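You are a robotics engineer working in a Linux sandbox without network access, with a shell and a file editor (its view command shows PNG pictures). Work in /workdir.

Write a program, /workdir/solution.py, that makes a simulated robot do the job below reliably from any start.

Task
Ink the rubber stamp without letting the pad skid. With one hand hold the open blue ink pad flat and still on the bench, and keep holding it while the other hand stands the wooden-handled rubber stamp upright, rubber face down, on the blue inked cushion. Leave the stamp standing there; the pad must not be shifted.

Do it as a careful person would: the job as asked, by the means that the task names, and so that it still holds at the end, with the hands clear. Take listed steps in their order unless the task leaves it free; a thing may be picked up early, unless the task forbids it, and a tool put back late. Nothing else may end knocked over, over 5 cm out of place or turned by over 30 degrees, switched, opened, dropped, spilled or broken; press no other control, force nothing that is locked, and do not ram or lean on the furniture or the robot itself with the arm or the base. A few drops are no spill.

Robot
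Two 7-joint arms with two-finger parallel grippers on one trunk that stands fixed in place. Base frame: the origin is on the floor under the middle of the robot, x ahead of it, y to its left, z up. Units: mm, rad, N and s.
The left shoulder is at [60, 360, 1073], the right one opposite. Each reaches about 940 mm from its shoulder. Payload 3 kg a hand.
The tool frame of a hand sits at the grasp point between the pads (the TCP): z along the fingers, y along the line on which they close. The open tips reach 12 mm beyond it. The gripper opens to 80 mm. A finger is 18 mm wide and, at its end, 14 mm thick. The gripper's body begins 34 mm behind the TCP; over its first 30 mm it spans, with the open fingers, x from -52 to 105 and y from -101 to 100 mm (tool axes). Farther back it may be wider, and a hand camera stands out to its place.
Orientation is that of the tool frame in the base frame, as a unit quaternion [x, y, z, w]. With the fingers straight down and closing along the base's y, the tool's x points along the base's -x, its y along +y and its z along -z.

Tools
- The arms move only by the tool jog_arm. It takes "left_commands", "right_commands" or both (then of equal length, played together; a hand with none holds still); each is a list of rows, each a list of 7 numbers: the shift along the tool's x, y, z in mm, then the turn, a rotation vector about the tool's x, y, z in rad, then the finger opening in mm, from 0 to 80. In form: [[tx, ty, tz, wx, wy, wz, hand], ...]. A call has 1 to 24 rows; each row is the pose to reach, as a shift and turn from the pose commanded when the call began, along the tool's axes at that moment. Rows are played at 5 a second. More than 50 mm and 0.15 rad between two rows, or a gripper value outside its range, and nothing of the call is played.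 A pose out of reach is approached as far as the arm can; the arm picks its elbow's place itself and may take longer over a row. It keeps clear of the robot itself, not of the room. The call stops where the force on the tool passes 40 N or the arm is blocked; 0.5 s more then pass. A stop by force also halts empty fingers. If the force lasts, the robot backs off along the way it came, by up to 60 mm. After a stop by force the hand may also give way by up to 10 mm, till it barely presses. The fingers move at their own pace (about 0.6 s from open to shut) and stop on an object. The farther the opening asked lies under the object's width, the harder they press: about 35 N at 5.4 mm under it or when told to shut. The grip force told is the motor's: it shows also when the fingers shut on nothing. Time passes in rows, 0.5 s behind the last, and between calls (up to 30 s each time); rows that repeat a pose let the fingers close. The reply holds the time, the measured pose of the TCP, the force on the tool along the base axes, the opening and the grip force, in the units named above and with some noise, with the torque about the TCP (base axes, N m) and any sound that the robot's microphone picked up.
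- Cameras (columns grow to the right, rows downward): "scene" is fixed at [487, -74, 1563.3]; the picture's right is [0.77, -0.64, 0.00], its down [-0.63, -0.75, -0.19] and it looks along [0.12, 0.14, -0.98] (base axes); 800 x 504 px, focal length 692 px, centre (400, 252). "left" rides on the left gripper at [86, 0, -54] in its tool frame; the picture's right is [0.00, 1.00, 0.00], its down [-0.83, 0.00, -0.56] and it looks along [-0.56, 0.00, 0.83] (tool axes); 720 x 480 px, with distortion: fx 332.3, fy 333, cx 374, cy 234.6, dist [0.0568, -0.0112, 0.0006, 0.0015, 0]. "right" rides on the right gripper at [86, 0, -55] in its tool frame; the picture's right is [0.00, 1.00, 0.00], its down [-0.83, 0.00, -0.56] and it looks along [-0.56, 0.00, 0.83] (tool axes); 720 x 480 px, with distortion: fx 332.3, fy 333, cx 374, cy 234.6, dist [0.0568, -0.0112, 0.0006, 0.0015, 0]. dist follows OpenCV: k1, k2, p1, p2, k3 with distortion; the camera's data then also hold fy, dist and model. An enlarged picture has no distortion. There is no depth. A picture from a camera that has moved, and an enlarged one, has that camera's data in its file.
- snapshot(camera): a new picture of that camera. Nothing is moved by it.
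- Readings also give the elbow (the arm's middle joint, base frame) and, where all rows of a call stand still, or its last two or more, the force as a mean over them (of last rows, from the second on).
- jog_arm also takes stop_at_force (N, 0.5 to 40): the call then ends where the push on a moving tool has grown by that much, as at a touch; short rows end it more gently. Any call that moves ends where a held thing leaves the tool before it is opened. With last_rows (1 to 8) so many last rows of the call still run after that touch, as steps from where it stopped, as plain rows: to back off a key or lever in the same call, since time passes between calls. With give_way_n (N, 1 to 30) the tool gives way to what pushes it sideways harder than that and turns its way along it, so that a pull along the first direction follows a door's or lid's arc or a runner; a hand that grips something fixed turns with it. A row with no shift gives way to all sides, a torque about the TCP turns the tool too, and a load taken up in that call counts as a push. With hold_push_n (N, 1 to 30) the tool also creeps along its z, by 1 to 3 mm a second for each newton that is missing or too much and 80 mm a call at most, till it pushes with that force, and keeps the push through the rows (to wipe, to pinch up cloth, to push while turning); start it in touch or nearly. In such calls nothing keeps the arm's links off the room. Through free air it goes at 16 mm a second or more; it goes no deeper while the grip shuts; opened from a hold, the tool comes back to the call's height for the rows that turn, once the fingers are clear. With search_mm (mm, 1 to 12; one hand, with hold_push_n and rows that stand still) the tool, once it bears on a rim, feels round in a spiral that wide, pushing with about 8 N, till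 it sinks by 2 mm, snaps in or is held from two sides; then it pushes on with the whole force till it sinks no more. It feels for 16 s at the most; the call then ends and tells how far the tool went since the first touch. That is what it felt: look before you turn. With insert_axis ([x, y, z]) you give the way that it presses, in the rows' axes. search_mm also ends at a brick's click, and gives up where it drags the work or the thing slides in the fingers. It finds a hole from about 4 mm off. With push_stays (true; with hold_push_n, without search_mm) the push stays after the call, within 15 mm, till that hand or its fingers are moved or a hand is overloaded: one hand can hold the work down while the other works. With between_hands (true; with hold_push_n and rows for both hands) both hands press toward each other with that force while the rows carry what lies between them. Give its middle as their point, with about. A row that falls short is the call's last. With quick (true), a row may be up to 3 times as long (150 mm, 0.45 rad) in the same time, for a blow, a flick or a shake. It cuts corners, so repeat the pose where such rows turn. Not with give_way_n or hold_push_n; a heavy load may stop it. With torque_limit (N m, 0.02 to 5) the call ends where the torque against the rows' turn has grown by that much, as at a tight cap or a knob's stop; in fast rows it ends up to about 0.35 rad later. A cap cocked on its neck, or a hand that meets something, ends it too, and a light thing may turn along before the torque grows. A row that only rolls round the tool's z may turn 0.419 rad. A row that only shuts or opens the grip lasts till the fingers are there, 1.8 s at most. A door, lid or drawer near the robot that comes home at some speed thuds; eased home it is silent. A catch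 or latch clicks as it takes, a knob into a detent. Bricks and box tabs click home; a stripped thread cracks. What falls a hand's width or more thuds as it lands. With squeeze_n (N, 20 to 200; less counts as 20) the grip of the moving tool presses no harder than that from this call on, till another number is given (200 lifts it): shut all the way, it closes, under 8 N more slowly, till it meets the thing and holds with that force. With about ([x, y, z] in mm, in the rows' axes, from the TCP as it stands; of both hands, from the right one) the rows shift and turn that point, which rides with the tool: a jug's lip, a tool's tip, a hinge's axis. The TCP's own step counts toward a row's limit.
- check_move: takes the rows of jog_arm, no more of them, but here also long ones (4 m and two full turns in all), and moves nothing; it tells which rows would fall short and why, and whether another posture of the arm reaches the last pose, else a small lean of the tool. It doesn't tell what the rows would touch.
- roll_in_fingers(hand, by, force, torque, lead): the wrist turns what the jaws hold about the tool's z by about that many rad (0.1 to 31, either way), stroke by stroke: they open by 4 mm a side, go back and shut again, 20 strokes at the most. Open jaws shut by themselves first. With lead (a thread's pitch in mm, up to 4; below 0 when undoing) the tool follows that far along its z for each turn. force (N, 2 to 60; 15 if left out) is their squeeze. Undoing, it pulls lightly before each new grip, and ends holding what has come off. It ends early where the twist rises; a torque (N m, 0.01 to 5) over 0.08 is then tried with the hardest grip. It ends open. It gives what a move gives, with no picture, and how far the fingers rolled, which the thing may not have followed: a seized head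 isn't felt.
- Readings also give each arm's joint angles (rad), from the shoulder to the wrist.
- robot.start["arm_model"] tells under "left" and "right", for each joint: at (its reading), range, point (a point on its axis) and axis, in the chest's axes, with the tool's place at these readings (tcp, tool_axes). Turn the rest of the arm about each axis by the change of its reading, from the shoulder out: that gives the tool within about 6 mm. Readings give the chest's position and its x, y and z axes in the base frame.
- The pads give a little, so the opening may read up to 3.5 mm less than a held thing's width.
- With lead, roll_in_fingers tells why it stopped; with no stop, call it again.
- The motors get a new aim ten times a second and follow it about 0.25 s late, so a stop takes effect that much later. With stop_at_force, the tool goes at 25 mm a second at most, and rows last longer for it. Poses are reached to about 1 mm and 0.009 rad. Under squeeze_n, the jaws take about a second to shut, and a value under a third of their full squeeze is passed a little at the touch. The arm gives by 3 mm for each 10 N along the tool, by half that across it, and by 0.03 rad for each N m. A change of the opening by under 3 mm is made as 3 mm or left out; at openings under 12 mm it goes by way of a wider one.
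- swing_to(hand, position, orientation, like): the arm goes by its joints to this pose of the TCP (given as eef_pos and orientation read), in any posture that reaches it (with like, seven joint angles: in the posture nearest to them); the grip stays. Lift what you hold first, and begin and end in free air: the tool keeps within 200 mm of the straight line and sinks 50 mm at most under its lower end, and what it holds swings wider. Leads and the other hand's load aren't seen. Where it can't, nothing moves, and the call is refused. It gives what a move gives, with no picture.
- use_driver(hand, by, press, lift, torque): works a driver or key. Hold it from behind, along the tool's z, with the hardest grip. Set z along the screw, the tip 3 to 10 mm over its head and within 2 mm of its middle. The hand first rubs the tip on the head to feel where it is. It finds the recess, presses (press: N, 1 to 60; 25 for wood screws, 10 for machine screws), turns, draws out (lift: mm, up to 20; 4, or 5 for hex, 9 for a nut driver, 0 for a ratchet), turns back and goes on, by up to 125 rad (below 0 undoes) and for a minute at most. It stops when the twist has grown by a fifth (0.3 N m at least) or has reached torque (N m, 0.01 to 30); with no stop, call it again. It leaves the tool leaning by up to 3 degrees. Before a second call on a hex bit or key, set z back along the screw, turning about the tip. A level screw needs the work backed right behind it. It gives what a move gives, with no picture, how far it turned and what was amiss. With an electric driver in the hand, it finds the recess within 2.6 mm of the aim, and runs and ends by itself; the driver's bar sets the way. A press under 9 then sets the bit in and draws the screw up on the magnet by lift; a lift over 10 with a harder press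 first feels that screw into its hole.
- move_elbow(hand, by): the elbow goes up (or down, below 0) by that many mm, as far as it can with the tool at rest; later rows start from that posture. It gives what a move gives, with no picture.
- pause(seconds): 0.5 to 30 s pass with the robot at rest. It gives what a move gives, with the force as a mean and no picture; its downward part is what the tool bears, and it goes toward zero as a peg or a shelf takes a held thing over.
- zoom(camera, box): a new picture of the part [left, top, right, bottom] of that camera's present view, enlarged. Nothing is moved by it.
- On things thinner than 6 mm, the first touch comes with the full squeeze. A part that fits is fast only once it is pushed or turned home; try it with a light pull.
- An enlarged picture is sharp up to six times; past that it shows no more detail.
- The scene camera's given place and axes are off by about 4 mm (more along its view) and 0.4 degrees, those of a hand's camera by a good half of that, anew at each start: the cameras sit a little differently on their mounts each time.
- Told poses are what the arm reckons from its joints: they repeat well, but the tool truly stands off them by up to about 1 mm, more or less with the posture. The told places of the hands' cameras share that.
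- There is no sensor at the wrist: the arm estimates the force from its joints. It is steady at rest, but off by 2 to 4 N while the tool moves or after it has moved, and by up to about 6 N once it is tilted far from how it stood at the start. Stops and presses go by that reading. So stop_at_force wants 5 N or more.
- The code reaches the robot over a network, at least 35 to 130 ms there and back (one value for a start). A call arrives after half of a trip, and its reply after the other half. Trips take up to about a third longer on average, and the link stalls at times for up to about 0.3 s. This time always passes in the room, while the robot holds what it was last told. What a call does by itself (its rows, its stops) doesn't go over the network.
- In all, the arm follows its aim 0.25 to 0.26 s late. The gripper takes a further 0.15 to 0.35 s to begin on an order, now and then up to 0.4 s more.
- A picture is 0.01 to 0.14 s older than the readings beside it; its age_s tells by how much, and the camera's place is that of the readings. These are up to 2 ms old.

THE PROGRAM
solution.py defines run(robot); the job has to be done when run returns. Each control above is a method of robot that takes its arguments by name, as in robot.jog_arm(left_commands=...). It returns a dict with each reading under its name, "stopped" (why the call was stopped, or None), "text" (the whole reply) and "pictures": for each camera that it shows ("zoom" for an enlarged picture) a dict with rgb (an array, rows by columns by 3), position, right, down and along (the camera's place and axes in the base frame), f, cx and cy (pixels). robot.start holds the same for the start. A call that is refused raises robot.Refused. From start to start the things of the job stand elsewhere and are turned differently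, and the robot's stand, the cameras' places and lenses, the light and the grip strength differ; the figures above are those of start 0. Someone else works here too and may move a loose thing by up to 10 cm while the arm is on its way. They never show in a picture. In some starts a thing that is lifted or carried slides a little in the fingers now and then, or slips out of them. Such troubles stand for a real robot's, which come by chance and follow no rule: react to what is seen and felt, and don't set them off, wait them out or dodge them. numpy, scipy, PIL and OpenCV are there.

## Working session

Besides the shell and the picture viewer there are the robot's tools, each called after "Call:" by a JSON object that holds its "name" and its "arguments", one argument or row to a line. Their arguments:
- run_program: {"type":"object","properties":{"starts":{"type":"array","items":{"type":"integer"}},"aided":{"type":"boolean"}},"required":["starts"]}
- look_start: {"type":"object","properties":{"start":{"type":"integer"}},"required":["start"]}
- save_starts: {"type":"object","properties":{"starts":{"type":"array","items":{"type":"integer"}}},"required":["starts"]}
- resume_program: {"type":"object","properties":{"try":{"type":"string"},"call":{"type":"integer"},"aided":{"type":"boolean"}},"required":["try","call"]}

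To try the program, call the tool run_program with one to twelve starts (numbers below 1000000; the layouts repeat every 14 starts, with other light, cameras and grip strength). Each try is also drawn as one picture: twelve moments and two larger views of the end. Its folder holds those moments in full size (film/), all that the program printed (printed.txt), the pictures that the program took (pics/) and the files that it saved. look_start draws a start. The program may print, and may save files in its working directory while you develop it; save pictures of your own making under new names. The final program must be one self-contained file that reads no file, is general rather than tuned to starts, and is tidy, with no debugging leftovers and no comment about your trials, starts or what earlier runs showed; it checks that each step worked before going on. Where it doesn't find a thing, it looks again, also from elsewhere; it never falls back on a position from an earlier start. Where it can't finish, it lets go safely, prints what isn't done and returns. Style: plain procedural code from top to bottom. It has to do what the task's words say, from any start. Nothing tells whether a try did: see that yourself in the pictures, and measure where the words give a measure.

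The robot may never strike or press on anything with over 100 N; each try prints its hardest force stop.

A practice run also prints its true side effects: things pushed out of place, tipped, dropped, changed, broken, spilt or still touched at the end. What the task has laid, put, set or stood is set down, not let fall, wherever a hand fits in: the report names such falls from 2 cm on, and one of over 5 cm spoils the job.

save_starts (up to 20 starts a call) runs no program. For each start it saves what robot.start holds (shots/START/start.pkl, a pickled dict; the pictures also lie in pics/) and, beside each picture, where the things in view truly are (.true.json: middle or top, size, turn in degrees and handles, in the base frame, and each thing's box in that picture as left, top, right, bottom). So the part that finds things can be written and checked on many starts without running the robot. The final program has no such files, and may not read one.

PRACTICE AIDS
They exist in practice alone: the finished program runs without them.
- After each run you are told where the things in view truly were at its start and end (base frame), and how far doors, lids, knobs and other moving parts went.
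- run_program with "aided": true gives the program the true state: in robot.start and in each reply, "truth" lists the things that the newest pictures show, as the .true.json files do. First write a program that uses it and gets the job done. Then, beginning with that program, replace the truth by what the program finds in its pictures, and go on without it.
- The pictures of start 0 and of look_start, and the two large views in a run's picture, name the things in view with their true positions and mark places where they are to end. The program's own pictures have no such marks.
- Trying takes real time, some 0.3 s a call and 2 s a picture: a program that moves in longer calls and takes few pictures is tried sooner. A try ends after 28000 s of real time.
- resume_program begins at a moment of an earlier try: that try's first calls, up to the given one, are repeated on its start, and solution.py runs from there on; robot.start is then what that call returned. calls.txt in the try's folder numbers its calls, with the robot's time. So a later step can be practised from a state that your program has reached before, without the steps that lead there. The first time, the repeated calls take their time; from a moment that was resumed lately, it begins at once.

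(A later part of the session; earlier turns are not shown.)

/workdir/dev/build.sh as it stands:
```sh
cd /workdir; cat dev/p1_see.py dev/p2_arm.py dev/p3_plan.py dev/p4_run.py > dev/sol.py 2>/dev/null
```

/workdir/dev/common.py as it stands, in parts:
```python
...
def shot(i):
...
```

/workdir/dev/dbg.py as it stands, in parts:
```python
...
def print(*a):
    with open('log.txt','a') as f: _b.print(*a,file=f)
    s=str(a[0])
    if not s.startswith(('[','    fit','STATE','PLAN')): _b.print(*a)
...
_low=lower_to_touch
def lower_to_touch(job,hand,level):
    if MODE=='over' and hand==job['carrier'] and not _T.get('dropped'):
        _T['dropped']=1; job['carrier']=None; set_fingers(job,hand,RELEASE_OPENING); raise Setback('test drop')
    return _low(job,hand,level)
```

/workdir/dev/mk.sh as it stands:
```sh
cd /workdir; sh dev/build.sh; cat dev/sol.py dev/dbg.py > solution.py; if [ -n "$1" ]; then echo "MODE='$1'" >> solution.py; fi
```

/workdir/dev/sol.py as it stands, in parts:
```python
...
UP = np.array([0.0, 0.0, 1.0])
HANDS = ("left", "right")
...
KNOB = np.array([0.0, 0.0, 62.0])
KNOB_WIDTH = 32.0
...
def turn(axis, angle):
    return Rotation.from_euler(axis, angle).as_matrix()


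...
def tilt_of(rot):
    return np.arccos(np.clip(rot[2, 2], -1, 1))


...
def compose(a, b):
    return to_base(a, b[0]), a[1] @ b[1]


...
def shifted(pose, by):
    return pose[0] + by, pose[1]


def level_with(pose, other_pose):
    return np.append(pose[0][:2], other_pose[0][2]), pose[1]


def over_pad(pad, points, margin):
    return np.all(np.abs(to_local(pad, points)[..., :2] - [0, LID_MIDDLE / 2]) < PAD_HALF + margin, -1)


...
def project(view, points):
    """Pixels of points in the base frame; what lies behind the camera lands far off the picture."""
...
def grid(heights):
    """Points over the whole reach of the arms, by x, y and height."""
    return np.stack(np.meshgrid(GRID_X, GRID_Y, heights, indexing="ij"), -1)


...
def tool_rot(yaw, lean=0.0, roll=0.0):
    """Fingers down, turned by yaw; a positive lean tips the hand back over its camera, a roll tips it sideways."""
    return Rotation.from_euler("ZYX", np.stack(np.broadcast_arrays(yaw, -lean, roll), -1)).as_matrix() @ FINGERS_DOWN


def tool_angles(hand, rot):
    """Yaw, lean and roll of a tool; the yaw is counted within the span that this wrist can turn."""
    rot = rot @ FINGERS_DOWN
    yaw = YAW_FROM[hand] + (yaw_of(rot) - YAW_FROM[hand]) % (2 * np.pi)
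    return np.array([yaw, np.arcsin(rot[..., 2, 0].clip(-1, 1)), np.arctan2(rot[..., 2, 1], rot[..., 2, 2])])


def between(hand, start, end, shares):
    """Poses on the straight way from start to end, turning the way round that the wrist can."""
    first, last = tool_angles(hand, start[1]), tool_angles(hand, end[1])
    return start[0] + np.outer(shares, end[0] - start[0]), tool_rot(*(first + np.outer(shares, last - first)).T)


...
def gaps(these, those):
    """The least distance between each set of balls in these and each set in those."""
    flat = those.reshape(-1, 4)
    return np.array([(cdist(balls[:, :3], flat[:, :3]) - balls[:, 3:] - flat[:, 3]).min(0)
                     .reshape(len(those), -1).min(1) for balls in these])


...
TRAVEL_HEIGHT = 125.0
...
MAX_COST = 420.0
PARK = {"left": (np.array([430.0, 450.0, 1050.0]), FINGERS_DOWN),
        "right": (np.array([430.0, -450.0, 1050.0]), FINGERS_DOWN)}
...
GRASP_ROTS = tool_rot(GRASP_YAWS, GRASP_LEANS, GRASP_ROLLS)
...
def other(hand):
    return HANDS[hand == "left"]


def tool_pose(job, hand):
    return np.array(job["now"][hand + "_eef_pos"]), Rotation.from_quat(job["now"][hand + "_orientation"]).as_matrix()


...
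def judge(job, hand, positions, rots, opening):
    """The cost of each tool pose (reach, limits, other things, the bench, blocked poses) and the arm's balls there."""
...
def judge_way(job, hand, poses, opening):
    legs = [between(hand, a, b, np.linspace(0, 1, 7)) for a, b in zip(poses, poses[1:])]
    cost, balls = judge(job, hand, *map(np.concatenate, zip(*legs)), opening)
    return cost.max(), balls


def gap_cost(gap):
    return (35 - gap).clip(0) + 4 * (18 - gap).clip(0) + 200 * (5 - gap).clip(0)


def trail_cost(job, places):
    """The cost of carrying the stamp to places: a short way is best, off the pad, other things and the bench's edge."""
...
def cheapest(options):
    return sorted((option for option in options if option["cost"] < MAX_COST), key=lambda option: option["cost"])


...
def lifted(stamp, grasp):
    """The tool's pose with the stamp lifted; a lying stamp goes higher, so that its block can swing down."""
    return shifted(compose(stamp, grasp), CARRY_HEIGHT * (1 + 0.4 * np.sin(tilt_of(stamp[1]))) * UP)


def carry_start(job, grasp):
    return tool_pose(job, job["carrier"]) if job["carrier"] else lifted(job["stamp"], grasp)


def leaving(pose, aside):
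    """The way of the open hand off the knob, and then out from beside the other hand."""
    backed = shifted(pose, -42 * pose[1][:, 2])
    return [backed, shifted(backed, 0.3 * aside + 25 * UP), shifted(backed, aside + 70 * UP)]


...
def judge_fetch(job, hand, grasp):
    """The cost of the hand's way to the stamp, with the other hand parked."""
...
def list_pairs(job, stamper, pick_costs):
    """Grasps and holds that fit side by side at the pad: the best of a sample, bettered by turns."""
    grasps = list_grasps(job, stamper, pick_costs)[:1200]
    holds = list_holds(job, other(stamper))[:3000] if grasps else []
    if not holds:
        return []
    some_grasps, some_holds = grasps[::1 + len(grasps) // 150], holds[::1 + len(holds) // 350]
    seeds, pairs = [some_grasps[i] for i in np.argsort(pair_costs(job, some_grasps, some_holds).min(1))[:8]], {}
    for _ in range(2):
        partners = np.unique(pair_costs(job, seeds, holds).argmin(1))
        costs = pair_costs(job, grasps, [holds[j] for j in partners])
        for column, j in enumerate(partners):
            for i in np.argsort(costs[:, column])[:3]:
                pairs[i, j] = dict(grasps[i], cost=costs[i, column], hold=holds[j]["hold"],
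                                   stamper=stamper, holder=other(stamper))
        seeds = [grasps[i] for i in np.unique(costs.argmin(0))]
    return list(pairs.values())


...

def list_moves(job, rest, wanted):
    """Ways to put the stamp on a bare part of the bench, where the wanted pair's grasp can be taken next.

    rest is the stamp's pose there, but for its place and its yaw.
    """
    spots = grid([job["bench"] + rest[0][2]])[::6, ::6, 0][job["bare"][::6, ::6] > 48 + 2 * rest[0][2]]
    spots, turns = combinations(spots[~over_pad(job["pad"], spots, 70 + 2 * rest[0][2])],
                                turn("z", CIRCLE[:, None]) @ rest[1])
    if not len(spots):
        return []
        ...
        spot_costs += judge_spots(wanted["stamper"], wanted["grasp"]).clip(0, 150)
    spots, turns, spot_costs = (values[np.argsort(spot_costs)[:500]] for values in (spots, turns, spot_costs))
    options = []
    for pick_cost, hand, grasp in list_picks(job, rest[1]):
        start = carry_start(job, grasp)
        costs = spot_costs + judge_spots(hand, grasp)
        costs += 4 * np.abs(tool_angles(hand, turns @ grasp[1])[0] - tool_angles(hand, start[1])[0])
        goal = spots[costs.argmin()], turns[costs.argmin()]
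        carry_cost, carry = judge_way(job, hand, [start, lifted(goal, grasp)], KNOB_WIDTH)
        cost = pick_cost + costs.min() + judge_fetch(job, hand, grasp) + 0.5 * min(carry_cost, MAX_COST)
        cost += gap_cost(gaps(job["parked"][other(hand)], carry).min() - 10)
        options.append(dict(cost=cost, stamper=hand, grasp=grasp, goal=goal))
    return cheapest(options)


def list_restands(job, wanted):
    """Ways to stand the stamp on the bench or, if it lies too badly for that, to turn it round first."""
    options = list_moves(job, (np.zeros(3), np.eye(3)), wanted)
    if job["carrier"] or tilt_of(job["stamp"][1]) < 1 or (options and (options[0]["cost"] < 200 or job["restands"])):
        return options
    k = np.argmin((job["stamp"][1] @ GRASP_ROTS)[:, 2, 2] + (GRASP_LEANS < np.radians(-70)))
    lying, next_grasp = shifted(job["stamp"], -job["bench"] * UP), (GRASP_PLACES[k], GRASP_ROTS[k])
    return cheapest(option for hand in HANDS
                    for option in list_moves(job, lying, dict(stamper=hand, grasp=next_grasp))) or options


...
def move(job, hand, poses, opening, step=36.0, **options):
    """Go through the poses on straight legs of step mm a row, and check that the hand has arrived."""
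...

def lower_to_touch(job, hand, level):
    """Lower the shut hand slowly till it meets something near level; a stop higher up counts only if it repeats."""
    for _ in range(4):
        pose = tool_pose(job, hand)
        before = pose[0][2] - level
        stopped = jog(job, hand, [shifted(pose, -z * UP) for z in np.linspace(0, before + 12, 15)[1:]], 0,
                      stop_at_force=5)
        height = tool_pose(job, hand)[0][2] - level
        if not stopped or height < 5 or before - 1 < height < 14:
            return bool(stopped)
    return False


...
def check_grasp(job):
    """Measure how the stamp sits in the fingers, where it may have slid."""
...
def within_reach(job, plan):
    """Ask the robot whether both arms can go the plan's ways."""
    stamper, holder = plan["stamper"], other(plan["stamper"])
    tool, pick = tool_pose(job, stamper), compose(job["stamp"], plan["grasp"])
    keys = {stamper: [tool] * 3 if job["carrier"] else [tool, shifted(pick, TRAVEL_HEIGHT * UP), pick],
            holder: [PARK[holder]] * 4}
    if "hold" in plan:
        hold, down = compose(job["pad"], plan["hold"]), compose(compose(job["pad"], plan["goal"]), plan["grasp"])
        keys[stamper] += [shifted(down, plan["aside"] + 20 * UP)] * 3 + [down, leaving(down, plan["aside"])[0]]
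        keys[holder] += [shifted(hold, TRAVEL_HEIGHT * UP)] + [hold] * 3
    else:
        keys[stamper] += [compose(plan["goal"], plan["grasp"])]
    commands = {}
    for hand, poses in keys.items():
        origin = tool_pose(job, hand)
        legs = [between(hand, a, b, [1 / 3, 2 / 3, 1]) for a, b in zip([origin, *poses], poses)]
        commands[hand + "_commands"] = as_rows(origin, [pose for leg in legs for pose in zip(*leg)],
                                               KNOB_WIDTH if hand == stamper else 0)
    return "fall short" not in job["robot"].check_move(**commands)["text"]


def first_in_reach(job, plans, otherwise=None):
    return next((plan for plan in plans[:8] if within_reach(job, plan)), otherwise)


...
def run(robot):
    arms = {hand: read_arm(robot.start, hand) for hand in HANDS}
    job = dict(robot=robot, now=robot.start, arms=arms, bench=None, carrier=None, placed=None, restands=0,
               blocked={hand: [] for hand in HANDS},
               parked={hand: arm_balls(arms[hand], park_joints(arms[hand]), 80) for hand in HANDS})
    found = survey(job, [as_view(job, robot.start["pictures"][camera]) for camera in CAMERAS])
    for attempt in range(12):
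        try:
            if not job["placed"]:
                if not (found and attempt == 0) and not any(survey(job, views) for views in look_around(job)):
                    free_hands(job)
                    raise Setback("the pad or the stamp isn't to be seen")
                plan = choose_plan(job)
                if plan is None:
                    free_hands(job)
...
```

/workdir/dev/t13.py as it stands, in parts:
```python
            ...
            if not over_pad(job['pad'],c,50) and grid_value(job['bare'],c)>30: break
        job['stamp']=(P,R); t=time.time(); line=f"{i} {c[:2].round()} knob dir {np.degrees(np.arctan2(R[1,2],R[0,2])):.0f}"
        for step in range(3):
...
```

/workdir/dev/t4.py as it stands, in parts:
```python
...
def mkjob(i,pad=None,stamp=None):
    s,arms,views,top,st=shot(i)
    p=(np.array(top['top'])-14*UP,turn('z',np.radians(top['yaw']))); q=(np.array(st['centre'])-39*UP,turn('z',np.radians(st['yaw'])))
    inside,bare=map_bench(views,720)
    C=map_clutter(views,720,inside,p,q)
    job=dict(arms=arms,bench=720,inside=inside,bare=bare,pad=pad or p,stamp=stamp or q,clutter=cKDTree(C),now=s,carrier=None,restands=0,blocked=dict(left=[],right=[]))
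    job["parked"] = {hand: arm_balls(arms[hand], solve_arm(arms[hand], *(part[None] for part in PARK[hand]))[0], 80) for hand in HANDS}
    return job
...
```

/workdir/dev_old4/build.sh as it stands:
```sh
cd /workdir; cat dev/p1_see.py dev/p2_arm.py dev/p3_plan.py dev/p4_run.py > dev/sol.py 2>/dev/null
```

```bash
cd /workdir; cut -c1-420 runs/023_start109/log.txt
```

```text
    fit01  blue [ 678.4 -107.2  716.1] yaw 104 tilt 0.0 c 0.91 moved [0.5 0.7 2.9] sight 0.96 err [-2.6  0.8 -3.9] yaw -0.3
    fit02  blue [ 678.1 -113.3  721.4] yaw 103 tilt 0.0 c 0.93 moved [-0.3 -0.1  0.2] sight 0.61 err [-2.9 -5.3  1.4] yaw -0.5
PLAN? left cost 159 False pick [744. 230. 735.] [-230.   10.    0.] [-0.1  1.1  0.4  1.3 -0.5  1.  -3.5] goal [690. 330. 719.] [-105.  -80.    0.]
[1] check: left hand would fall short: row 10, 11 (row 10: joint 7 at its end (1 is at the shoulder); short by 24.0 mm and 0.593 rad; another posture of the arm reaches the last pose)
PLAN? left cost 160 False pick [744. 230. 736.] [-230.   22.    0.] [ 0.   1.2  0.4  1.1 -0.6  1.3 -3.5] goal [690. 330. 719.] [-120.  -68.    0.]
[2] check: left hand would fall short: row 8, 9, 10, 11 (row 8: joint 2, 7 at its end (1 is at the shoulder); short by 11.0 mm and 0.0 rad; another posture of the arm reaches the last pose)
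PLAN? left cost 174 False pick [744. 230. 736.] [-236.   21.   -4.] [-0.   1.1  0.4  1.2 -0.7  1.2 -3.5] goal [690. 330. 719.] [-135.  -68.  -20.]
[3] check: left hand would fall short: row 10, 11 (row 10: joint 2, 7 at its end (1 is at the shoulder); short by 18.0 mm and 0.436 rad; another posture of the arm reaches the last pose)
PLAN? left cost 197 False pick [744. 230. 735.] [-233.   10.   -5.] [-0.   1.   0.3  1.4 -0.5  0.9 -3.5] goal [690. 330. 719.] [-120.  -80.  -20.]
[4] check: left hand would fall short: row 10, 11 (row 10: joint 7 at its end (1 is at the shoulder); short by 20.0 mm and 0.471 rad; another posture of the arm reaches the last pose)
PLAN? left cost 199 False pick [744. 230. 736.] [-219.   19.  -12.] [ 0.5  1.1 -0.3  1.3 -0.   1.  -3.5] goal [690. 330. 719.] [-90. -68.  20.]
[5] check: left hand would fall short: row 6, 7, 8, 9, 10 (row 6: joint 2, 7 at its end (1 is at the shoulder); short by 3.0 mm and 0.087 rad; another posture of the arm reaches the last pose)
PLAN? left cost 211 False pick [744. 230. 736.] [-224.   21.    4.] [ 0.1  1.2  0.3  1.  -0.4  1.3 -3.5] goal [690. 330. 719.] [-90. -68.  20.]
[6] check: left hand would fall short: row 6, 7, 8, 9, 10 (row 6: joint 7 at its end (1 is at the shoulder); short by 2.0 mm and 0.07 rad; another posture of the arm reaches the last pose)
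PLAN? left cost 213 False pick [744. 230. 735.] [-228.   10.    5.] [-0.1  1.1  0.4  1.3 -0.5  1.1 -3.5] goal [690. 330. 719.] [-90. -80.  20.]
[7] check: left hand would fall short: row 10, 11 (row 10: joint 7 at its end (1 is at the shoulder); short by 28.0 mm and 0.768 rad; another posture of the arm reaches the last pose)
PLAN? left cost 224 False pick [744. 230. 735.] [-225.    9.  -10.] [ 0.3  1.  -0.1  1.5 -0.2  0.7 -3.5] goal [690. 330. 719.] [-90. -80.  20.]
[8] check: every row is in reach
STATE pad [ 678. -107.  719.] 104 stamp [707. 275. 735.] tilt 90 carrier None
PLAN restand left cost 224 pick [-225.    9.  -10.] set [-90. -80.  20.] at [690. 330. 719.]
[9] 66.5 l n24 [639.6 304.3 924.0] F[-2.0 -1.0 1.0] w79.8 g0.1 q[-0.2 0.4 0.3 2.0 -0.2 1.0 -2.4]    
[10] 69.8 l n14 [743.7 219.7 797.1] F[-1.4 2.3 1.2] w79.8 g0.0 q[-0.0 0.9 0.4 1.5 -0.7 0.9 -3.3]    
    fit03 left wood [712.2 272.1 739.7] yaw 39 tilt 90.0 c 0.93 moved [ 5.3 -2.8  4.9] err [ 1.6 -2.4  3.7] yaw -0 true tilt 89
[12] 73.3 l n6 [747.8 226.4 742.9] F[-1.3 0.4 2.4] w79.8 g0.7 q[-0.0 1.0 0.3 1.4 -0.7 0.9 -3.3] {'stop_at_force': 9} stopped in row 6 (left hand): the force on the tool changed by as much as w  
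    fit04 left wood [712.9 271.4 738.6] yaw 39 tilt 90.0 c 0.97 moved [ 0.7 -0.7 -1.1] err [ 2.2 -3.1  2.6] yaw -0 true tilt 89
[14] 74.6 l n1 [748.0 226.2 742.8] F[-1.0 0.1 2.9] w79.8 g0.2 q[-0.0 1.0 0.3 1.4 -0.7 0.9 -3.3] {'stop_at_force': 9} stopped in row 1 (left hand): the force on the tool changed by as much as w  
[15] 76.4 l n3 [747.9 226.0 742.8] F[-0.5 0.0 1.9] w29.9 g29.1 q[-0.0 1.0 0.3 1.4 -0.7 0.9 -3.3]    
[16] 77.9 l n5 [747.9 226.1 789.0] F[-1.5 2.6 -1.8] w29.9 g29.4 q[-0.1 0.9 0.4 1.5 -0.7 0.9 -3.3]    
[17] 83.3 l n24 [716.1 280.2 799.5] F[0.3 0.6 0.7] w29.9 g28.5 q[0.8 0.9 -0.7 2.1 -0.5 -0.2 -1.8]    
[18] 88.0 l n21 [687.9 324.7 808.7] F[4.4 0.1 2.7] w29.9 g28.7 q[1.4 1.6 -1.1 1.8 -0.1 0.7 -1.1]    
    fit05 left wood [692.1 329.4 757. ] yaw 152 tilt 5.6 c 0.98 moved [2.7 0.7 5.6] err [-0.1 -4.7  9.8] yaw 2 true tilt 1
[20] 90.1 l n6 [689.2 329.9 803.6] F[1.3 1.5 1.4] w29.9 g29.2 q[1.3 1.5 -1.1 1.9 -0.2 0.6 -1.1]    
    fit06 left wood [689.3 331.  753.5] yaw 149 tilt 1.8 c 0.99 moved [-1.3  0.5  1.9] err [-0.3 -5.2 12.5] yaw 1 true tilt 5
[22] 92.6 l n14 [689.3 329.7 783.5] F[2.5 1.1 2.6] w29.9 g29.3 q[1.3 1.5 -1.1 1.9 -0.2 0.6 -1.0] {'stop_at_force': 5} stopped in row 8 (left hand): the force on the tool changed by as much as w  
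[23] 93.7 l n14 [689.4 329.6 783.5] F[2.6 1.6 3.5] w29.9 g29.2 q[1.3 1.5 -1.1 1.9 -0.2 0.6 -1.0] {'stop_at_force': 5} stopped in row 3 (left hand): the force on the tool changed by as much as w  
[24] 94.8 l n14 [689.2 329.6 783.5] F[3.4 2.1 2.9] w29.9 g28.8 q[1.3 1.5 -1.1 1.9 -0.2 0.6 -1.0] {'stop_at_force': 5} stopped in row 3 (left hand): the force on the tool changed by as much as w  
[25] 95.8 l n14 [690.4 329.8 783.7] F[4.2 1.0 3.1] w29.9 g28.8 q[1.3 1.5 -1.1 1.8 -0.2 0.6 -1.0] {'stop_at_force': 5} stopped in row 2 (left hand): the force on the tool changed by as much as w  
Setback: the stamp didn't meet the bench
PLAN? left cost 261 False pick [745. 233. 739.] [-225.   15.  -11.] [ 0.3  1.  -0.1  1.4 -0.2  0.9 -3.5] goal [690. 180. 719.] [ 96. -74.  12.]
[26] check: left hand would fall short: row 10, 11, 12 (row 10: joint 2 at its end (1 is at the shoulder); short by 15.0 mm and 0.332 rad; another posture of the arm reaches the last pose)
[27] 97.2 l n14 [690.3 329.6 783.6] F[4.3 0.9 4.1] w29.9 g29.3 q[1.3 1.5 -1.1 1.8 -0.2 0.6 -1.0] {'stop_at_force': 5} stopped in row 2 (left hand): the force on the tool changed by as much as w  
[28] 98.2 l n14 [690.1 329.6 783.6] F[2.2 0.3 3.1] w29.9 g28.8 q[1.3 1.5 -1.1 1.8 -0.2 0.6 -1.0] {'stop_at_force': 5} stopped in row 2 (left hand): the force on the tool changed by as much as w  
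[29] 99.2 l n14 [690.0 329.6 783.5] F[-0.1 0.8 4.2] w29.9 g28.9 q[1.3 1.5 -1.1 1.8 -0.2 0.6 -1.0] {'stop_at_force': 5} stopped in row 2 (left hand): the force on the tool changed by as much as w  
[30] 100.2 l n14 [689.8 329.6 783.2] F[0.3 0.8 2.6] w29.9 g29.1 q[1.3 1.5 -1.1 1.8 -0.2 0.6 -1.0] {'stop_at_force': 5} stopped in row 2 (left hand): the force on the tool changed by as much as w  
[31] 101.7 l n3 [689.5 330.6 783.2] F[-0.1 0.9 0.5] w55.9 g0.1 q[1.3 1.5 -1.1 1.9 -0.2 0.6 -1.0]    
[32] 103.5 l n6 [689.3 330.3 907.9] F[0.3 2.7 0.3] w55.9 g0.0 q[1.4 1.3 -1.2 2.0 -0.3 0.6 -1.2]    
[33] 108.8 l n24 [467.6 432.2 1030.0] F[1.6 0.8 0.1] w80.1 g0.1 q[1.7 0.7 -2.0 2.4 0.5 1.3 -0.9]    
[34] 110.2 l n4 [430.6 450.3 1050.1] F[0.6 -0.4 1.0] w80.1 g0.0 q[1.9 0.8 -2.2 2.6 0.7 1.2 -0.8]    
[35] 115.2 l n0 [430.1 449.9 1050.1] F[-1.2 -0.2 1.7] w80.1 g0.0 q[-0.2 -0.5 -0.0 2.6 0.0 1.0 -0.2] {'hand': 'left'}   
Not done: the stamp has not been stood on the cushion of the held pad.
```

```bash
cd /workdir; cp -r dev dev_old5; python3 - <<'E'
def sub(p,old,new):
    s=open(p).read(); assert s.count(old)==1,(p,old,s.count(old)); open(p,'w').write(s.replace(old,new))
P3,P4='dev/p3_plan.py','dev/p4_run.py'
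sub(P3,'''def leaving(pose, aside):
''','''def before_tipping(hand, start, end):
    """Where the hand has made the way and the turn from start to end, but is still tipped as it was."""
    return level_with(end, start)[0], tool_rot(tool_angles(hand, end[1])[0], *tool_angles(hand, start[1])[1:])


def leaving(pose, aside):
''')
sub(P3,'''        carry_cost, carry = judge_way(job, hand, [start, lifted(goal, grasp)], KNOB_WIDTH)
''','''        end = lifted(goal, grasp)
        carry_cost, carry = judge_way(job, hand, [start, before_tipping(hand, start, end), end], KNOB_WIDTH)
''')
sub(P3,'''    """Ways to stand the stamp on the bench or, if it lies too badly for that, to turn it round first."""
    options = list_moves(job, (np.zeros(3), np.eye(3)), wanted)
    if job["carrier"] or tilt_of(job["stamp"][1]) < 1 or (options and (options[0]["cost"] < 200 or job["restands"])):
        return options
''','''    """Ways to stand the stamp on the bench and, in case it lies too badly for that, to turn it round first."""
    stands = list_moves(job, (np.zeros(3), np.eye(3)), wanted)[:8]
    if job["carrier"] or tilt_of(job["stamp"][1]) < 1:
        return stands
''')
sub(P3,'''    return cheapest(option for hand in HANDS
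                    for option in list_moves(job, lying, dict(stamper=hand, grasp=next_grasp))) or options
''','''    turns = cheapest(option for hand in HANDS
                     for option in list_moves(job, lying, dict(stamper=hand, grasp=next_grasp)))[:8]
    return stands + turns if stands and (stands[0]["cost"] < 200 or job["restands"]) else turns + stands
''')
sub(P4,'''            holder: [PARK[holder]] * 4}
''','''            holder: [PARK[holder]] * 5}
''')
sub(P4,'''        keys[holder] += [shifted(hold, TRAVEL_HEIGHT * UP)] + [hold] * 3
    else:
        keys[stamper] += [compose(plan["goal"], plan["grasp"])]
''','''        keys[holder][4:] = [shifted(hold, TRAVEL_HEIGHT * UP)] + [hold] * 3
    else:
        down = compose(plan["goal"], plan["grasp"])
        keys[stamper] += [before_tipping(stamper, carry_start(job, plan["grasp"]), down), down]
''')
sub(P4,'''for plan in plans[:8] if within_reach''','''for plan in plans if within_reach''')
sub(P4,'''    for _ in range(2):
        move(job, hand, [lifted(plan["goal"], job["grasp"])], 0, step=20)
        check_grasp(job)
    if not lower_to_touch(job, hand, compose(plan["goal"], job["grasp"])[0][2]):
''','''    move(job, hand, [before_tipping(hand, tool_pose(job, hand), lifted(plan["goal"], job["grasp"]))], 0, step=20)
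    for _ in range(2):
        move(job, hand, [lifted(plan["goal"], job["grasp"])], 0, step=20)
        check_grasp(job)
    if not lower_to_touch(job, hand, compose(plan["goal"], job["grasp"])[0][2], leeway=25):
''')
sub(P4,'''def lower_to_touch(job, hand, level):
''','''def lower_to_touch(job, hand, level, leeway=14):
''')
sub(P4,'''before - 1 < height < 14''','''before - 1 < height < leeway''')
sub(P4,'''range(12):''','''range(15):''')
sub('dev/dbg.py','''def lower_to_touch(job,hand,level):''','''def lower_to_touch(job,hand,level,**k):''')
sub('dev/dbg.py','''return _low(job,hand,level)''','''return _low(job,hand,level,**k)''')
E
sh dev/build.sh; grep -n "def within_reach" -A24 dev/sol.py; export OMP_NUM_THREADS=1 OPENBLAS_NUM_THREADS=1; cd dev; (python3 t13.py 0 > /tmp/a0 2>&1 & python3 t13.py 1 > /tmp/a1 2>&1; wait); cat /tmp/a0 /tmp/a1 | cut -c1-260
```

```text
833:def within_reach(job, plan):
834-    """Ask the robot whether both arms can go the plan's ways."""
835-    stamper, holder = plan["stamper"], other(plan["stamper"])
836-    tool, pick = tool_pose(job, stamper), compose(job["stamp"], plan["grasp"])
837-    keys = {stamper: [tool] * 3 if job["carrier"] else [tool, shifted(pick, TRAVEL_HEIGHT * UP), pick],
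838-            holder: [PARK[holder]] * 5}
839-    if "hold" in plan:
840-        hold, down = compose(job["pad"], plan["hold"]), compose(compose(job["pad"], plan["goal"]), plan["grasp"])
841-        keys[stamper] += [shifted(down, plan["aside"] + 20 * UP)] * 3 + [down, leaving(down, plan["aside"])[0]]
842-        keys[holder][4:] = [shifted(hold, TRAVEL_HEIGHT * UP)] + [hold] * 3
843-    else:
844-        down = compose(plan["goal"], plan["grasp"])
845-        keys[stamper] += [before_tipping(stamper, carry_start(job, plan["grasp"]), down), down]
846-    commands = {}
847-    for hand, poses in keys.items():
848-        origin = tool_pose(job, hand)
849-        legs = [between(hand, a, b, [1 / 3, 2 / 3, 1]) for a, b in zip([origin, *poses], poses)]
850-        commands[hand + "_commands"] = as_rows(origin, [pose for leg in legs for pose in zip(*leg)],
851-                                               KNOB_WIDTH if hand == stamper else 0)
852-    return "fall short" not in job["robot"].check_move(**commands)["text"]
853-
854-
855-def first_in_reach(job, plans, otherwise=None):
856-    return next((plan for plan in plans if within_reach(job, plan)), otherwise)
857-
0 [737.  50.] knob dir 76 | stand l 148 pick [-104.   10.    0.] set [ 75. -80.   0.] at [630. 210.] 9s
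0 [714.  54.] knob dir 112 | stand l 111 pick [-68.  10.   0.] set [ 75. -80.   0.] at [630. 210.] 17s
0 [728.  47.] knob dir 179 | stand r 66 pick [-1. 22.  0.] set [120. -68.   0.] at [720. -90.] 18s
0 [730. -35.] knob dir 118 | stand r 44 pick [118. -40.  -0.] set [120.  50.   0.] at [720. -90.] 15s
0 [727.  48.] knob dir 81 | stand l 148 pick [-105.   21.   -4.] set [ 60. -68. -20.] at [720. -90.] 10s
2 [754.  79.] knob dir -154 | stand l 107 pick [-168.  -43.   -1.] set [-90.  45.  20.] at [720. 150.] 19s
2 [770.  77.] knob dir -35 | LAY l 235 pick [-215.    0.    0.] set [10.  0.  0.] at [720. 180.] | stand l 109 pick [10. 22.  0.] set [105. -68.   0.] at [720. 300.] 25s
2 [661.  74.] knob dir -21 | stand l 130 pick [-195.   21.    4.] set [-120.  -68.   20.] at [690. 150.] 17s
2 [747. 109.] knob dir 4 | LAY l 127 pick [-176.    0.    0.] set [-71.   0.   0.] at [720. 180.] | stand l 75 pick [-71.  22.   0.] set [-135.  -68.    0.] at [690. 150.] 21s
2 [660.  45.] knob dir 54 | LAY l 64 pick [-126.  -25.    0.] set [-51. -25.   0.] at [720. 180.] | stand l 93 pick [-51.  10.   0.] set [-90. -80.   0.] at [690. 300.] 30s
4 [635. 103.] knob dir 81 | LAY l 42 pick [-99. -25.   0.] set [ 51. -25.   0.] at [780. 120.] | stand l 79 pick [51. 22.  0.] set [-120.  -68.    0.] at [720.  90.] 20s
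4 [700.  71.] knob dir 9 | stand l 114 pick [-165.   21.    4.] set [-105.  -68.   20.] at [720.  90.] 9s
4 [636.  89.] knob dir -18 | stand l 74 pick [-198.   22.    0.] set [-120.  -68.    0.] at [720.  90.] 14s
4 [664.  99.] knob dir 49 | stand l 67 pick [-131.   22.    0.] set [-120.  -68.    0.] at [720.  90.] 13s
4 [657.  72.] knob dir 77 | stand l 102 pick [-103.   22.    0.] set [-120.  -68.    0.] at [720.  90.] 10s
6 [771.  85.] knob dir 61 | stand l 125 pick [-119.   10.    0.] set [ 75. -80.   0.] at [720.  90.] 11s
6 [771. 109.] knob dir -146 | stand l 77 pick [-146.  -40.   -0.] set [-120.   50.    0.] at [720. 150.] 15s
6 [768. 162.] knob dir -119 | stand l 61 pick [-119.  -40.   -0.] set [-120.   50.    0.] at [720. 150.] 11s
6 [837.  78.] knob dir -122 | stand l 158 pick [-136.  -43.   -1.] set [-135.   45.   20.] at [750.  90.] 5s
6 [823. 116.] knob dir -16 | LAY l 34 pick [-196.  -25.    0.] set [-106.  -25.    0.] at [750. 120.] | stand l 108 pick [-106.   22.    0.] set [ 75. -68.   0.] at [720. 150.] 11s
8 [720.  94.] knob dir -172 | stand r 85 pick [188. -40.  -0.] set [120.  50.   0.] at [720. -60.] 14s
8 [815. 121.] knob dir -175 | stand l 142 pick [11. 21.  4.] set [-120.  -68.   20.] at [720. -60.] 10s
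8 [764.  91.] knob dir -143 | stand r 111 pick [217. -40.  -0.] set [120.  50.   0.] at [720. -60.] 14s
8 [726. 105.] knob dir 129 | stand l 126 pick [-45.  21.   4.] set [-120.  -68.   20.] at [720. -60.] 10s
8 [729. 112.] knob dir -75 | stand r 180 pick [116.  19. -12.] set [-60. -68.  20.] at [720. -60.] 12s
10 [608. 172.] knob dir -120 | stand l 58 pick [-120.  -40.   -0.] set [-120.   50.    0.] at [660. -30.] 14s
10 [711. 166.] knob dir -150 | stand l 68 pick [-150.  -40.   -0.] set [-135.   50.    0.] at [660.   0.] 14s
10 [605. 164.] knob dir 57 | stand l 80 pick [-123.   22.    0.] set [ 60. -68.   0.] at [660.  30.] 14s
10 [608. 182.] knob dir -121 | stand l 59 pick [-121.  -40.   -0.] set [-120.   50.    0.] at [660. -30.] 15s
10 [608. 181.] knob dir -168 | stand r 69 pick [192. -40.  -0.] set [135.  50.   0.] at [660.   0.] 17s
12 [672. 119.] knob dir -50 | stand r 91 pick [124.  21.  -4.] set [120. -68. -20.] at [690.  60.] 17s
12 [654.  79.] knob dir 87 | stand l 64 pick [-93.  22.   0.] set [-135.  -68.    0.] at [660.  60.] 14s
12 [609. 143.] knob dir -27 | stand l 75 pick [-207.   22.    0.] set [-135.  -68.    0.] at [660.  60.] 18s
12 [698.  41.] knob dir -87 | stand r 78 pick [93. 22.  0.] set [150. -68.   0.] at [690.  60.] 16s
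12 [733.  57.] knob dir -25 | LAY l 26 pick [-205.    0.    0.] set [-115.    0.    0.] at [690.  90.] | stand l 63 pick [-115.   22.    0.] set [-135.  -68.    0.] at [660.  60.] 18s
1 [776. 143.] knob dir -48 | LAY l 88 pick [-228.    0.    0.] set [-3.  0.  0.] at [840. 180.] | stand l 104 pick [-3. 22.  0.] set [-105.  -68.    0.] at [750. 240.] 15s
1 [781. 129.] knob dir 160 | stand l 79 pick [-20.  22.   0.] set [-105.  -68.    0.] at [750. 240.] 13s
1 [779. 162.] knob dir 39 | LAY l 65 pick [-141.  -25.    0.] set [ -6. -25.   0.] at [780. 270.] | stand l 90 pick [-6. 22.  0.] set [-105.  -68.    0.] at [750. 240.] 21s
1 [781. 155.] knob dir -163 | stand l 87 pick [17. 22.  0.] set [-105.  -68.    0.] at [750. 240.] 12s
1 [774. 130.] knob dir -82 | stand l 175 pick [98. 10.  0.] set [-105.  -80.    0.] at [750. 240.] 8s
3 [636.  -8.] knob dir 132 | stand r 136 pick [-48.  10.   0.] set [105. -80.   0.] at [ 690. -270.] 19s
3 [639. -31.] knob dir -151 | stand l 85 pick [-165.  -43.   -1.] set [-135.   45.   20.] at [750.  60.] 17s
3 [690. -10.] knob dir -2 | stand r 128 pick [178.  10.   0.] set [105. -80.   0.] at [ 690. -270.] 13s
3 [690.  -8.] knob dir -77 | stand r 118 pick [103.  10.   0.] set [105. -80.   0.] at [ 690. -270.] 15s
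3 [722.  26.] knob dir -98 | stand r 118 pick [82. 10.  0.] set [105. -80.   0.] at [ 690. -270.] 16s
5 [765. 163.] knob dir 131 | stand l 63 pick [-49.  22.   0.] set [-135.  -68.    0.] at [750.  90.] 11s
5 [729. 161.] knob dir 140 | stand l 63 pick [-40.  22.   0.] set [-135.  -68.    0.] at [750.  90.] 12s
5 [822. 124.] knob dir 18 | LAY l 34 pick [-162.  -25.    0.] set [-117.  -25.    0.] at [720.  90.] | stand l 59 pick [-117.   22.    0.] set [-135.  -68.    0.] at [720.  90.] 15s
5 [756.  44.] knob dir 105 | stand l 63 pick [-75.  22.   0.] set [-135.  -68.    0.] at [750.  60.] 10s
5 [735.  42.] knob dir -14 | LAY l 30 pick [-194.  -25.    0.] set [-119.  -25.    0.] at [720.  90.] | stand l 59 pick [-119.   22.    0.] set [-135.  -68.    0.] at [720.  90.] 17s
7 [677. 217.] knob dir 51 | stand l 52 pick [ 51. -40.  -0.] set [30. 50.  0.] at [720. 240.] 10s
7 [650. 180.] knob dir 61 | stand l 55 pick [ 61. -40.  -0.] set [30. 50.  0.] at [720. 240.] 11s
7 [712. 227.] knob dir 112 | stand l 60 pick [-68.  22.   0.] set [-90. -68.   0.] at [720. 240.] 12s
7 [696. 248.] knob dir 40 | stand l 64 pick [ 40. -40.  -0.] set [30. 50.  0.] at [720. 240.] 10s
7 [713. 203.] knob dir 8 | stand l 111 pick [-172.   10.    0.] set [-90. -80.   0.] at [720. 420.] 9s
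9 [753. 140.] knob dir -124 | stand l 59 pick [-124.  -40.   -0.] set [-75.  50.   0.] at [720. 120.] 13s
9 [728. 111.] knob dir -31 | stand l 100 pick [-211.   10.    0.] set [-120.  -80.    0.] at [720. 120.] 9s
9 [705. 142.] knob dir -132 | stand l 59 pick [-132.  -40.   -0.] set [-75.  50.   0.] at [720. 120.] 14s
9 [703.  87.] knob dir 153 | stand l 56 pick [-27.  22.   0.] set [-120.  -68.    0.] at [720. 120.] 14s
9 [662. 103.] knob dir 180 | stand l 58 pick [-0. 22.  0.] set [-120.  -68.    0.] at [720. 120.] 14s
11 [681. 204.] knob dir 28 | stand l 72 pick [-152.   22.    0.] set [-135.  -68.    0.] at [690.  30.] 11s
11 [688. 105.] knob dir 104 | stand l 55 pick [-76.  22.   0.] set [-120.  -68.    0.] at [690.  60.] 12s
11 [721.  14.] knob dir 84 | stand l 57 pick [-96.  22.   0.] set [-135.  -68.    0.] at [690.  30.] 11s
11 [754. 139.] knob dir 63 | stand l 85 pick [-111.   21.    4.] set [-105.  -68.   20.] at [720.  60.] 9s
11 [708. 162.] knob dir 89 | stand l 55 pick [-91.  22.   0.] set [-105.  -68.    0.] at [690. 120.] 11s
13 [691.  49.] knob dir -95 | stand r 103 pick [85. 22.  0.] set [120. -68.   0.] at [ 780. -180.] 14s
13 [775.  63.] knob dir 76 | LAY l 21 pick [-104.   10.    0.] set [-59.  10.   0.] at [840.  60.] | LAY l 14 pick [-59.  10.   0.] set [-59.  10.   0.] at [840.  60.] | LAY l 14 pick [-59.  10.   0.] set [-59.  10.   0.] at [840.  60.] 30s
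13 [778.  60.] knob dir -69 | LAY l 82 pick [111. -25.   0.] set [ 51. -25.   0.] at [780. 210.] | stand l 111 pick [-129.  -45.   -0.] set [-135.   45.    0.] at [720. 180.] 14s
13 [777.  66.] knob dir -36 | LAY l 89 pick [-216.  -25.    0.] set [-36. -25.   0.] at [780. 210.] | LAY l 16 pick [-36.   0.   0.] set [-36.   0.   0.] at [780. 210.] | LAY l 16 pick [-36.   0.   0.] set [-36.   0.   0.] at [780. 210.] 21s
13 [697.  60.] knob dir 117 | stand r 126 pick [132. -43.   1.] set [135.  45. -20.] at [ 750. -210.] 15s
```

```bash
cd /workdir; python3 - <<'E'
def sub(p,old,new):
    s=open(p).read(); assert s.count(old)==1,(p,old,s.count(old)); open(p,'w').write(s.replace(old,new))
P3,P4='dev/p3_plan.py','dev/p4_run.py'
s=open(P4).read()
a=s.index('    keys = {stamper: [tool] * 3'); b=s.index('    commands = {}\n')
s=s[:a]+'''    fetch = [tool] * 3 if job["carrier"] else [tool, shifted(pick, TRAVEL_HEIGHT * UP), pick]
    if "hold" in plan:
        hold, down = compose(job["pad"], plan["hold"]), compose(compose(job["pad"], plan["goal"]), plan["grasp"])
        keys = {stamper: fetch + [shifted(down, plan["aside"] + 20 * UP)] * 3 + [down, leaving(down, plan["aside"])[0]],
                holder: [PARK[holder]] * 4 + [shifted(hold, TRAVEL_HEIGHT * UP)] + [hold] * 3}
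    else:
        down = compose(plan["goal"], plan["grasp"])
        keys = {stamper: fetch + [before_tipping(stamper, carry_start(job, plan["grasp"]), down), down],
                holder: [PARK[holder]] * 5}
'''+s[b:]
open(P4,'w').write(s)
E
sh dev/build.sh; awk 'length>120{print FILENAME": "FNR}' dev/sol.py; cat > dev/t15.py <<'E'
from t4 import *
A=lambda h,R:np.degrees(tool_angles(h,R)).round()
job=mkjob(13); job['now']=dict(job['now'])
for h in HANDS: job['now'][h+'_eef_pos']=PARK[h][0]; job['now'][h+'_orientation']=[0,1,0,0]
pairs = cheapest(pair for hand in HANDS for pair in list_pairs(job, hand, np.zeros(len(GRASP_ROTS))))
for c,d in (([775,63],76),([777,66],-36)):
    R=turn('z',np.radians(d+90))@turn('x',np.pi/2); job['stamp']=(np.array([*c,736])-R@KNOB/2,R); job['restands']=0
    for step in range(3):
        O=list_restands(job,pairs[0])
        print([(round(o['cost']),tilt_of(o['goal'][1])<.1) for o in O])
        o=O[0]; S=o['stamper']; up=tilt_of(o['goal'][1])<0.1
        print(f" | {'stand' if up else 'LAY'} {S[0]} {o['cost']:.0f} pick {A(S,job['stamp'][1]@o['grasp'][1])} set {A(S,o['goal'][1]@o['grasp'][1])} at {o['goal'][0][:2]}")
        if up: break
        job['stamp']=o['goal']; job['restands']+=1
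E
cd dev; OMP_NUM_THREADS=1 python3 t15.py | sed 's/np.True_/S/g;s/np.False_/L/g'
```

```text
[(21, L), (23, L), (25, L), (34, L), (38, L), (50, L), (52, L), (64, L), (330, S), (336, S), (345, S), (351, S), (370, S), (370, S), (372, S), (407, S)]
 | LAY l 21 pick [-104.   10.    0.] set [-59.  10.   0.] at [840.  60.]
[(341, S), (365, S), (366, S), (368, S), (386, S), (392, S), (409, S), (411, S), (14, L), (18, L), (27, L), (31, L), (42, L), (43, L), (53, L), (57, L)]
 | stand l 341 pick [-59.  22.   0.] set [-195.  -68.    0.] at [ 720. -210.]
[(89, L), (95, L), (113, L), (141, L), (165, L), (327, L)]
 | LAY l 89 pick [-216.  -25.    0.] set [-36. -25.   0.] at [780. 210.]
[(215, S), (349, S), (371, S), (374, S), (375, S), (380, S), (386, S), (392, S), (16, L), (18, L), (22, L), (22, L), (28, L), (35, L), (41, L), (46, L)]
 | stand l 215 pick [-228.  -38.    1.] set [-150.   50.   20.] at [720. 180.]
```

```bash
cd /workdir; head -20 dev/common.py; cat > dev/t16.py <<'E'
from t4 import *
import sol
A=lambda h,R:np.degrees(tool_angles(h,R)).round()
job=mkjob(13); job['now']=dict(job['now'])
for h in HANDS: job['now'][h+'_eef_pos']=PARK[h][0]; job['now'][h+'_orientation']=[0,1,0,0]
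pairs = cheapest(pair for hand in HANDS for pair in list_pairs(job, hand, np.zeros(len(GRASP_ROTS))))
R=turn('z',np.radians(76+90))@turn('x',np.pi/2); job['stamp']=(np.array([775,63,736])-R@KNOB/2,R)
print(job['pad'][0],pairs[0]['stamper'],A(pairs[0]['stamper'],pairs[0]['grasp'][1]))
for o in list_moves(job,(np.zeros(3),np.eye(3)),pairs[0])[:4]:
    S=o['stamper']; g=o['grasp']; e=lifted(o['goal'],g); st=carry_start(job,g); d=compose(o['goal'],g); pk=compose(job['stamp'],g)
    J=lambda p,op=80:judge(job,S,p[0][None],p[1][None],op)[0][0].round()
    print(S,round(o['cost']),A(S,pk[1]),A(S,d[1]),o['goal'][0],'pick',J(pk),'set',J(d),'trail',trail_cost(job,o['goal'][0]).round(),'carry',judge_way(job,S,[st,before_tipping(S,st,e),e],32)[0].round(),judge_way(job,S,[st,e],32)[0].round(),'fetch',judge_fetch(job,S,g))
s,arms,views,top,st=shot(13)
im=views[0]['rgb'].copy()
for u,v in project(views[0],job['clutter'].data).astype(int): cv2.circle(im,(u,v),1,(255,0,255),-1)
sp=grid([720])[::6,::6,0][job['bare'][::6,::6]>48]; sp=sp[~over_pad(job['pad'],sp,70)]
for u,v in project(views[0],sp).astype(int): cv2.circle(im,(u,v),2,(255,255,0),-1)
Image.fromarray(im).save('/workdir/pics/a.png')
E
cd dev; OMP_NUM_THREADS=1 python3 t16.py
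```

```text
import sys,pickle,json,time; sys.path.insert(0,'/workdir/dev')
from sol import *
from PIL import Image
def load(p):
    cam={k:(np.array(v) if not isinstance(v,str) else v) for k,v in json.load(open(p+'.json')).items()}
    cam['rgb']=np.array(Image.open(p+'.png').convert('RGB')); return cam
def shot(i):
    s=pickle.load(open(f'/workdir/shots/{i}/start.pkl','rb'))
    arms={h:read_arm(s,h) for h in HANDS}
    balls=np.vstack([arm_balls(arms[h],np.array([s[h+'_joint angles']]),80)[0] for h in HANDS])
    views=[read_view(s['pictures'][c],balls) for c in ('scene','left','right')]
    t=json.load(open(f'/workdir/shots/{i}/pics/000_scene.true.json'))['things']
    top=[a for a in t if a['name']=='ink pad' and 'top' in a][0]; st=[a for a in t if a['name']=='rubber stamp'][0]
    return s,arms,views,top,st
[735. -68. 720.] right [105.  20.  -0.]
left 330 [ 76. -40.  -0.] [-15.  50.   0.] [ 720. -210.  720.] pick 10.0 set 21.0 trail 50.0 carry inf 31.0 fetch 4.889899607882585
left 336 [ 91. -43.   1.] [ -0.  45. -20.] [ 720. -210.  720.] pick 7.0 set 9.0 trail 50.0 carry inf 2.0 fetch 3.346192037812105
left 345 [-104.   22.    0.] [-195.  -68.    0.] [ 720. -210.  720.] pick 1.0 set 32.0 trail 50.0 carry inf 28.0 fetch 1.9497575197911179
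left 351 [ 76. -45.  -0.] [-15.  45.   0.] [ 720. -210.  720.] pick 32.0 set 12.0 trail 50.0 carry inf inf fetch 16.04652642166017
```

View /workdir/pics/a.png

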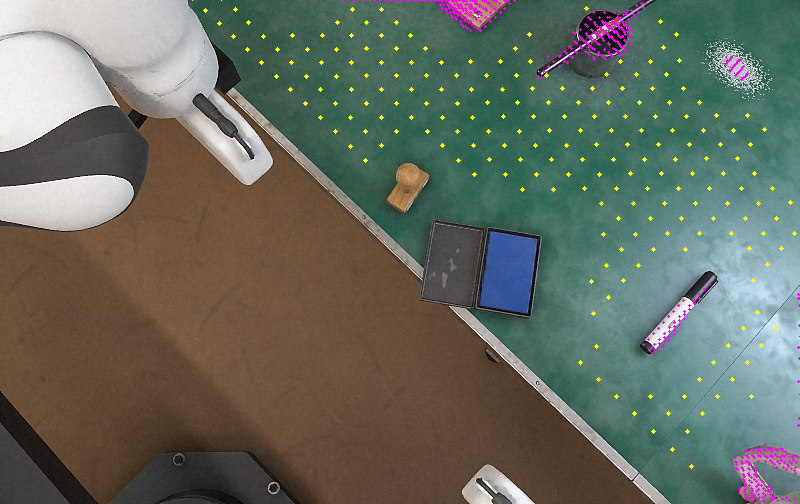

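```bash
cd /workdir; python3 - <<'E'
def sub(p,old,new):
    s=open(p).read(); assert s.count(old)==1,(p,old,s.count(old)); open(p,'w').write(s.replace(old,new))
P3,P4='dev/p3_plan.py','dev/p4_run.py'
sub(P3,'''def before_tipping(hand, start, end):
    """Where the hand has made the way and the turn from start to end, but is still tipped as it was."""
    return level_with(end, start)[0], tool_rot(tool_angles(hand, end[1])[0], *tool_angles(hand, start[1])[1:])
''','''def untipped(hand, start, end, share):
    """The tool's pose after that share of the way and the turn from start to end, but as high and tipped as before."""
    positions, rots = between(hand, start, level_with(end, start), [share])
    return positions[0], tool_rot(tool_angles(hand, rots[0])[0], *tool_angles(hand, start[1])[1:])
''')
sub(P3,'''        end = lifted(goal, grasp)
        carry_cost, carry = judge_way(job, hand, [start, before_tipping(hand, start, end), end], KNOB_WIDTH)
        cost = pick_cost + costs.min() + judge_fetch(job, hand, grasp) + 0.5 * min(carry_cost, MAX_COST)
        cost += gap_cost(gaps(job["parked"][other(hand)], carry).min() - 10)
        options.append(dict(cost=cost, stamper=hand, grasp=grasp, goal=goal))
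''','''        carry_cost, share = min((judge_carry(job, hand, start, lifted(goal, grasp), share), share)
                                for share in (0, 0.5, 1))
        options.append(dict(cost=pick_cost + costs.min() + judge_fetch(job, hand, grasp) + carry_cost,
                            stamper=hand, grasp=grasp, goal=goal, tip_from=share))
''')
sub(P3,'''def list_moves(job, rest, wanted):
''','''def judge_carry(job, hand, start, end, share):
    """The cost of a way on which the stamp is tipped after that share of it; the later, the easier for the wrist."""
    cost, balls = judge_way(job, hand, [start, untipped(hand, start, end, share), end], KNOB_WIDTH)
    return 0.5 * min(cost, MAX_COST) + gap_cost(gaps(job["parked"][other(hand)], balls).min() - 10) + 30 * (1 - share)


def list_moves(job, rest, wanted):
''')
sub(P4,'''[before_tipping(stamper, carry_start(job, plan["grasp"]), down), down]''','''[untipped(stamper, carry_start(job, plan["grasp"]), down, plan["tip_from"]), down]''')
sub(P4,'''    move(job, hand, [before_tipping(hand, tool_pose(job, hand), lifted(plan["goal"], job["grasp"]))], 0, step=20)
''','''    end = compose(plan["goal"], job["grasp"])
    move(job, hand, [untipped(hand, tool_pose(job, hand), end, plan["tip_from"])], 0, step=20)
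''')
E
sh dev/build.sh; awk 'length>120{print FILENAME": "FNR}' dev/sol.py; cd dev; sed -i "s/ at {o\['goal'\]\[0\]\[:2\]}\"/ at {o['goal'][0][:2]} {o['tip_from']}\"/; s/            job\['stamp'\]=o\['goal'\]/            job['stamp']=o['goal']; job['restands']+=1/; s/job\['stamp'\]=(P,R); /job['stamp']=(P,R); job['restands']=0; /" t13.py; export OMP_NUM_THREADS=1 OPENBLAS_NUM_THREADS=1;  (python3 t13.py 0 > /tmp/a0 2>&1 & python3 t13.py 1 > /tmp/a1 2>&1; wait); cat /tmp/a0 /tmp/a1 | cut -c1-260
```

```text
Still running in the background as job /tmp/bash_jobs.1000/f7f1311bc428 (pid 6301).
```

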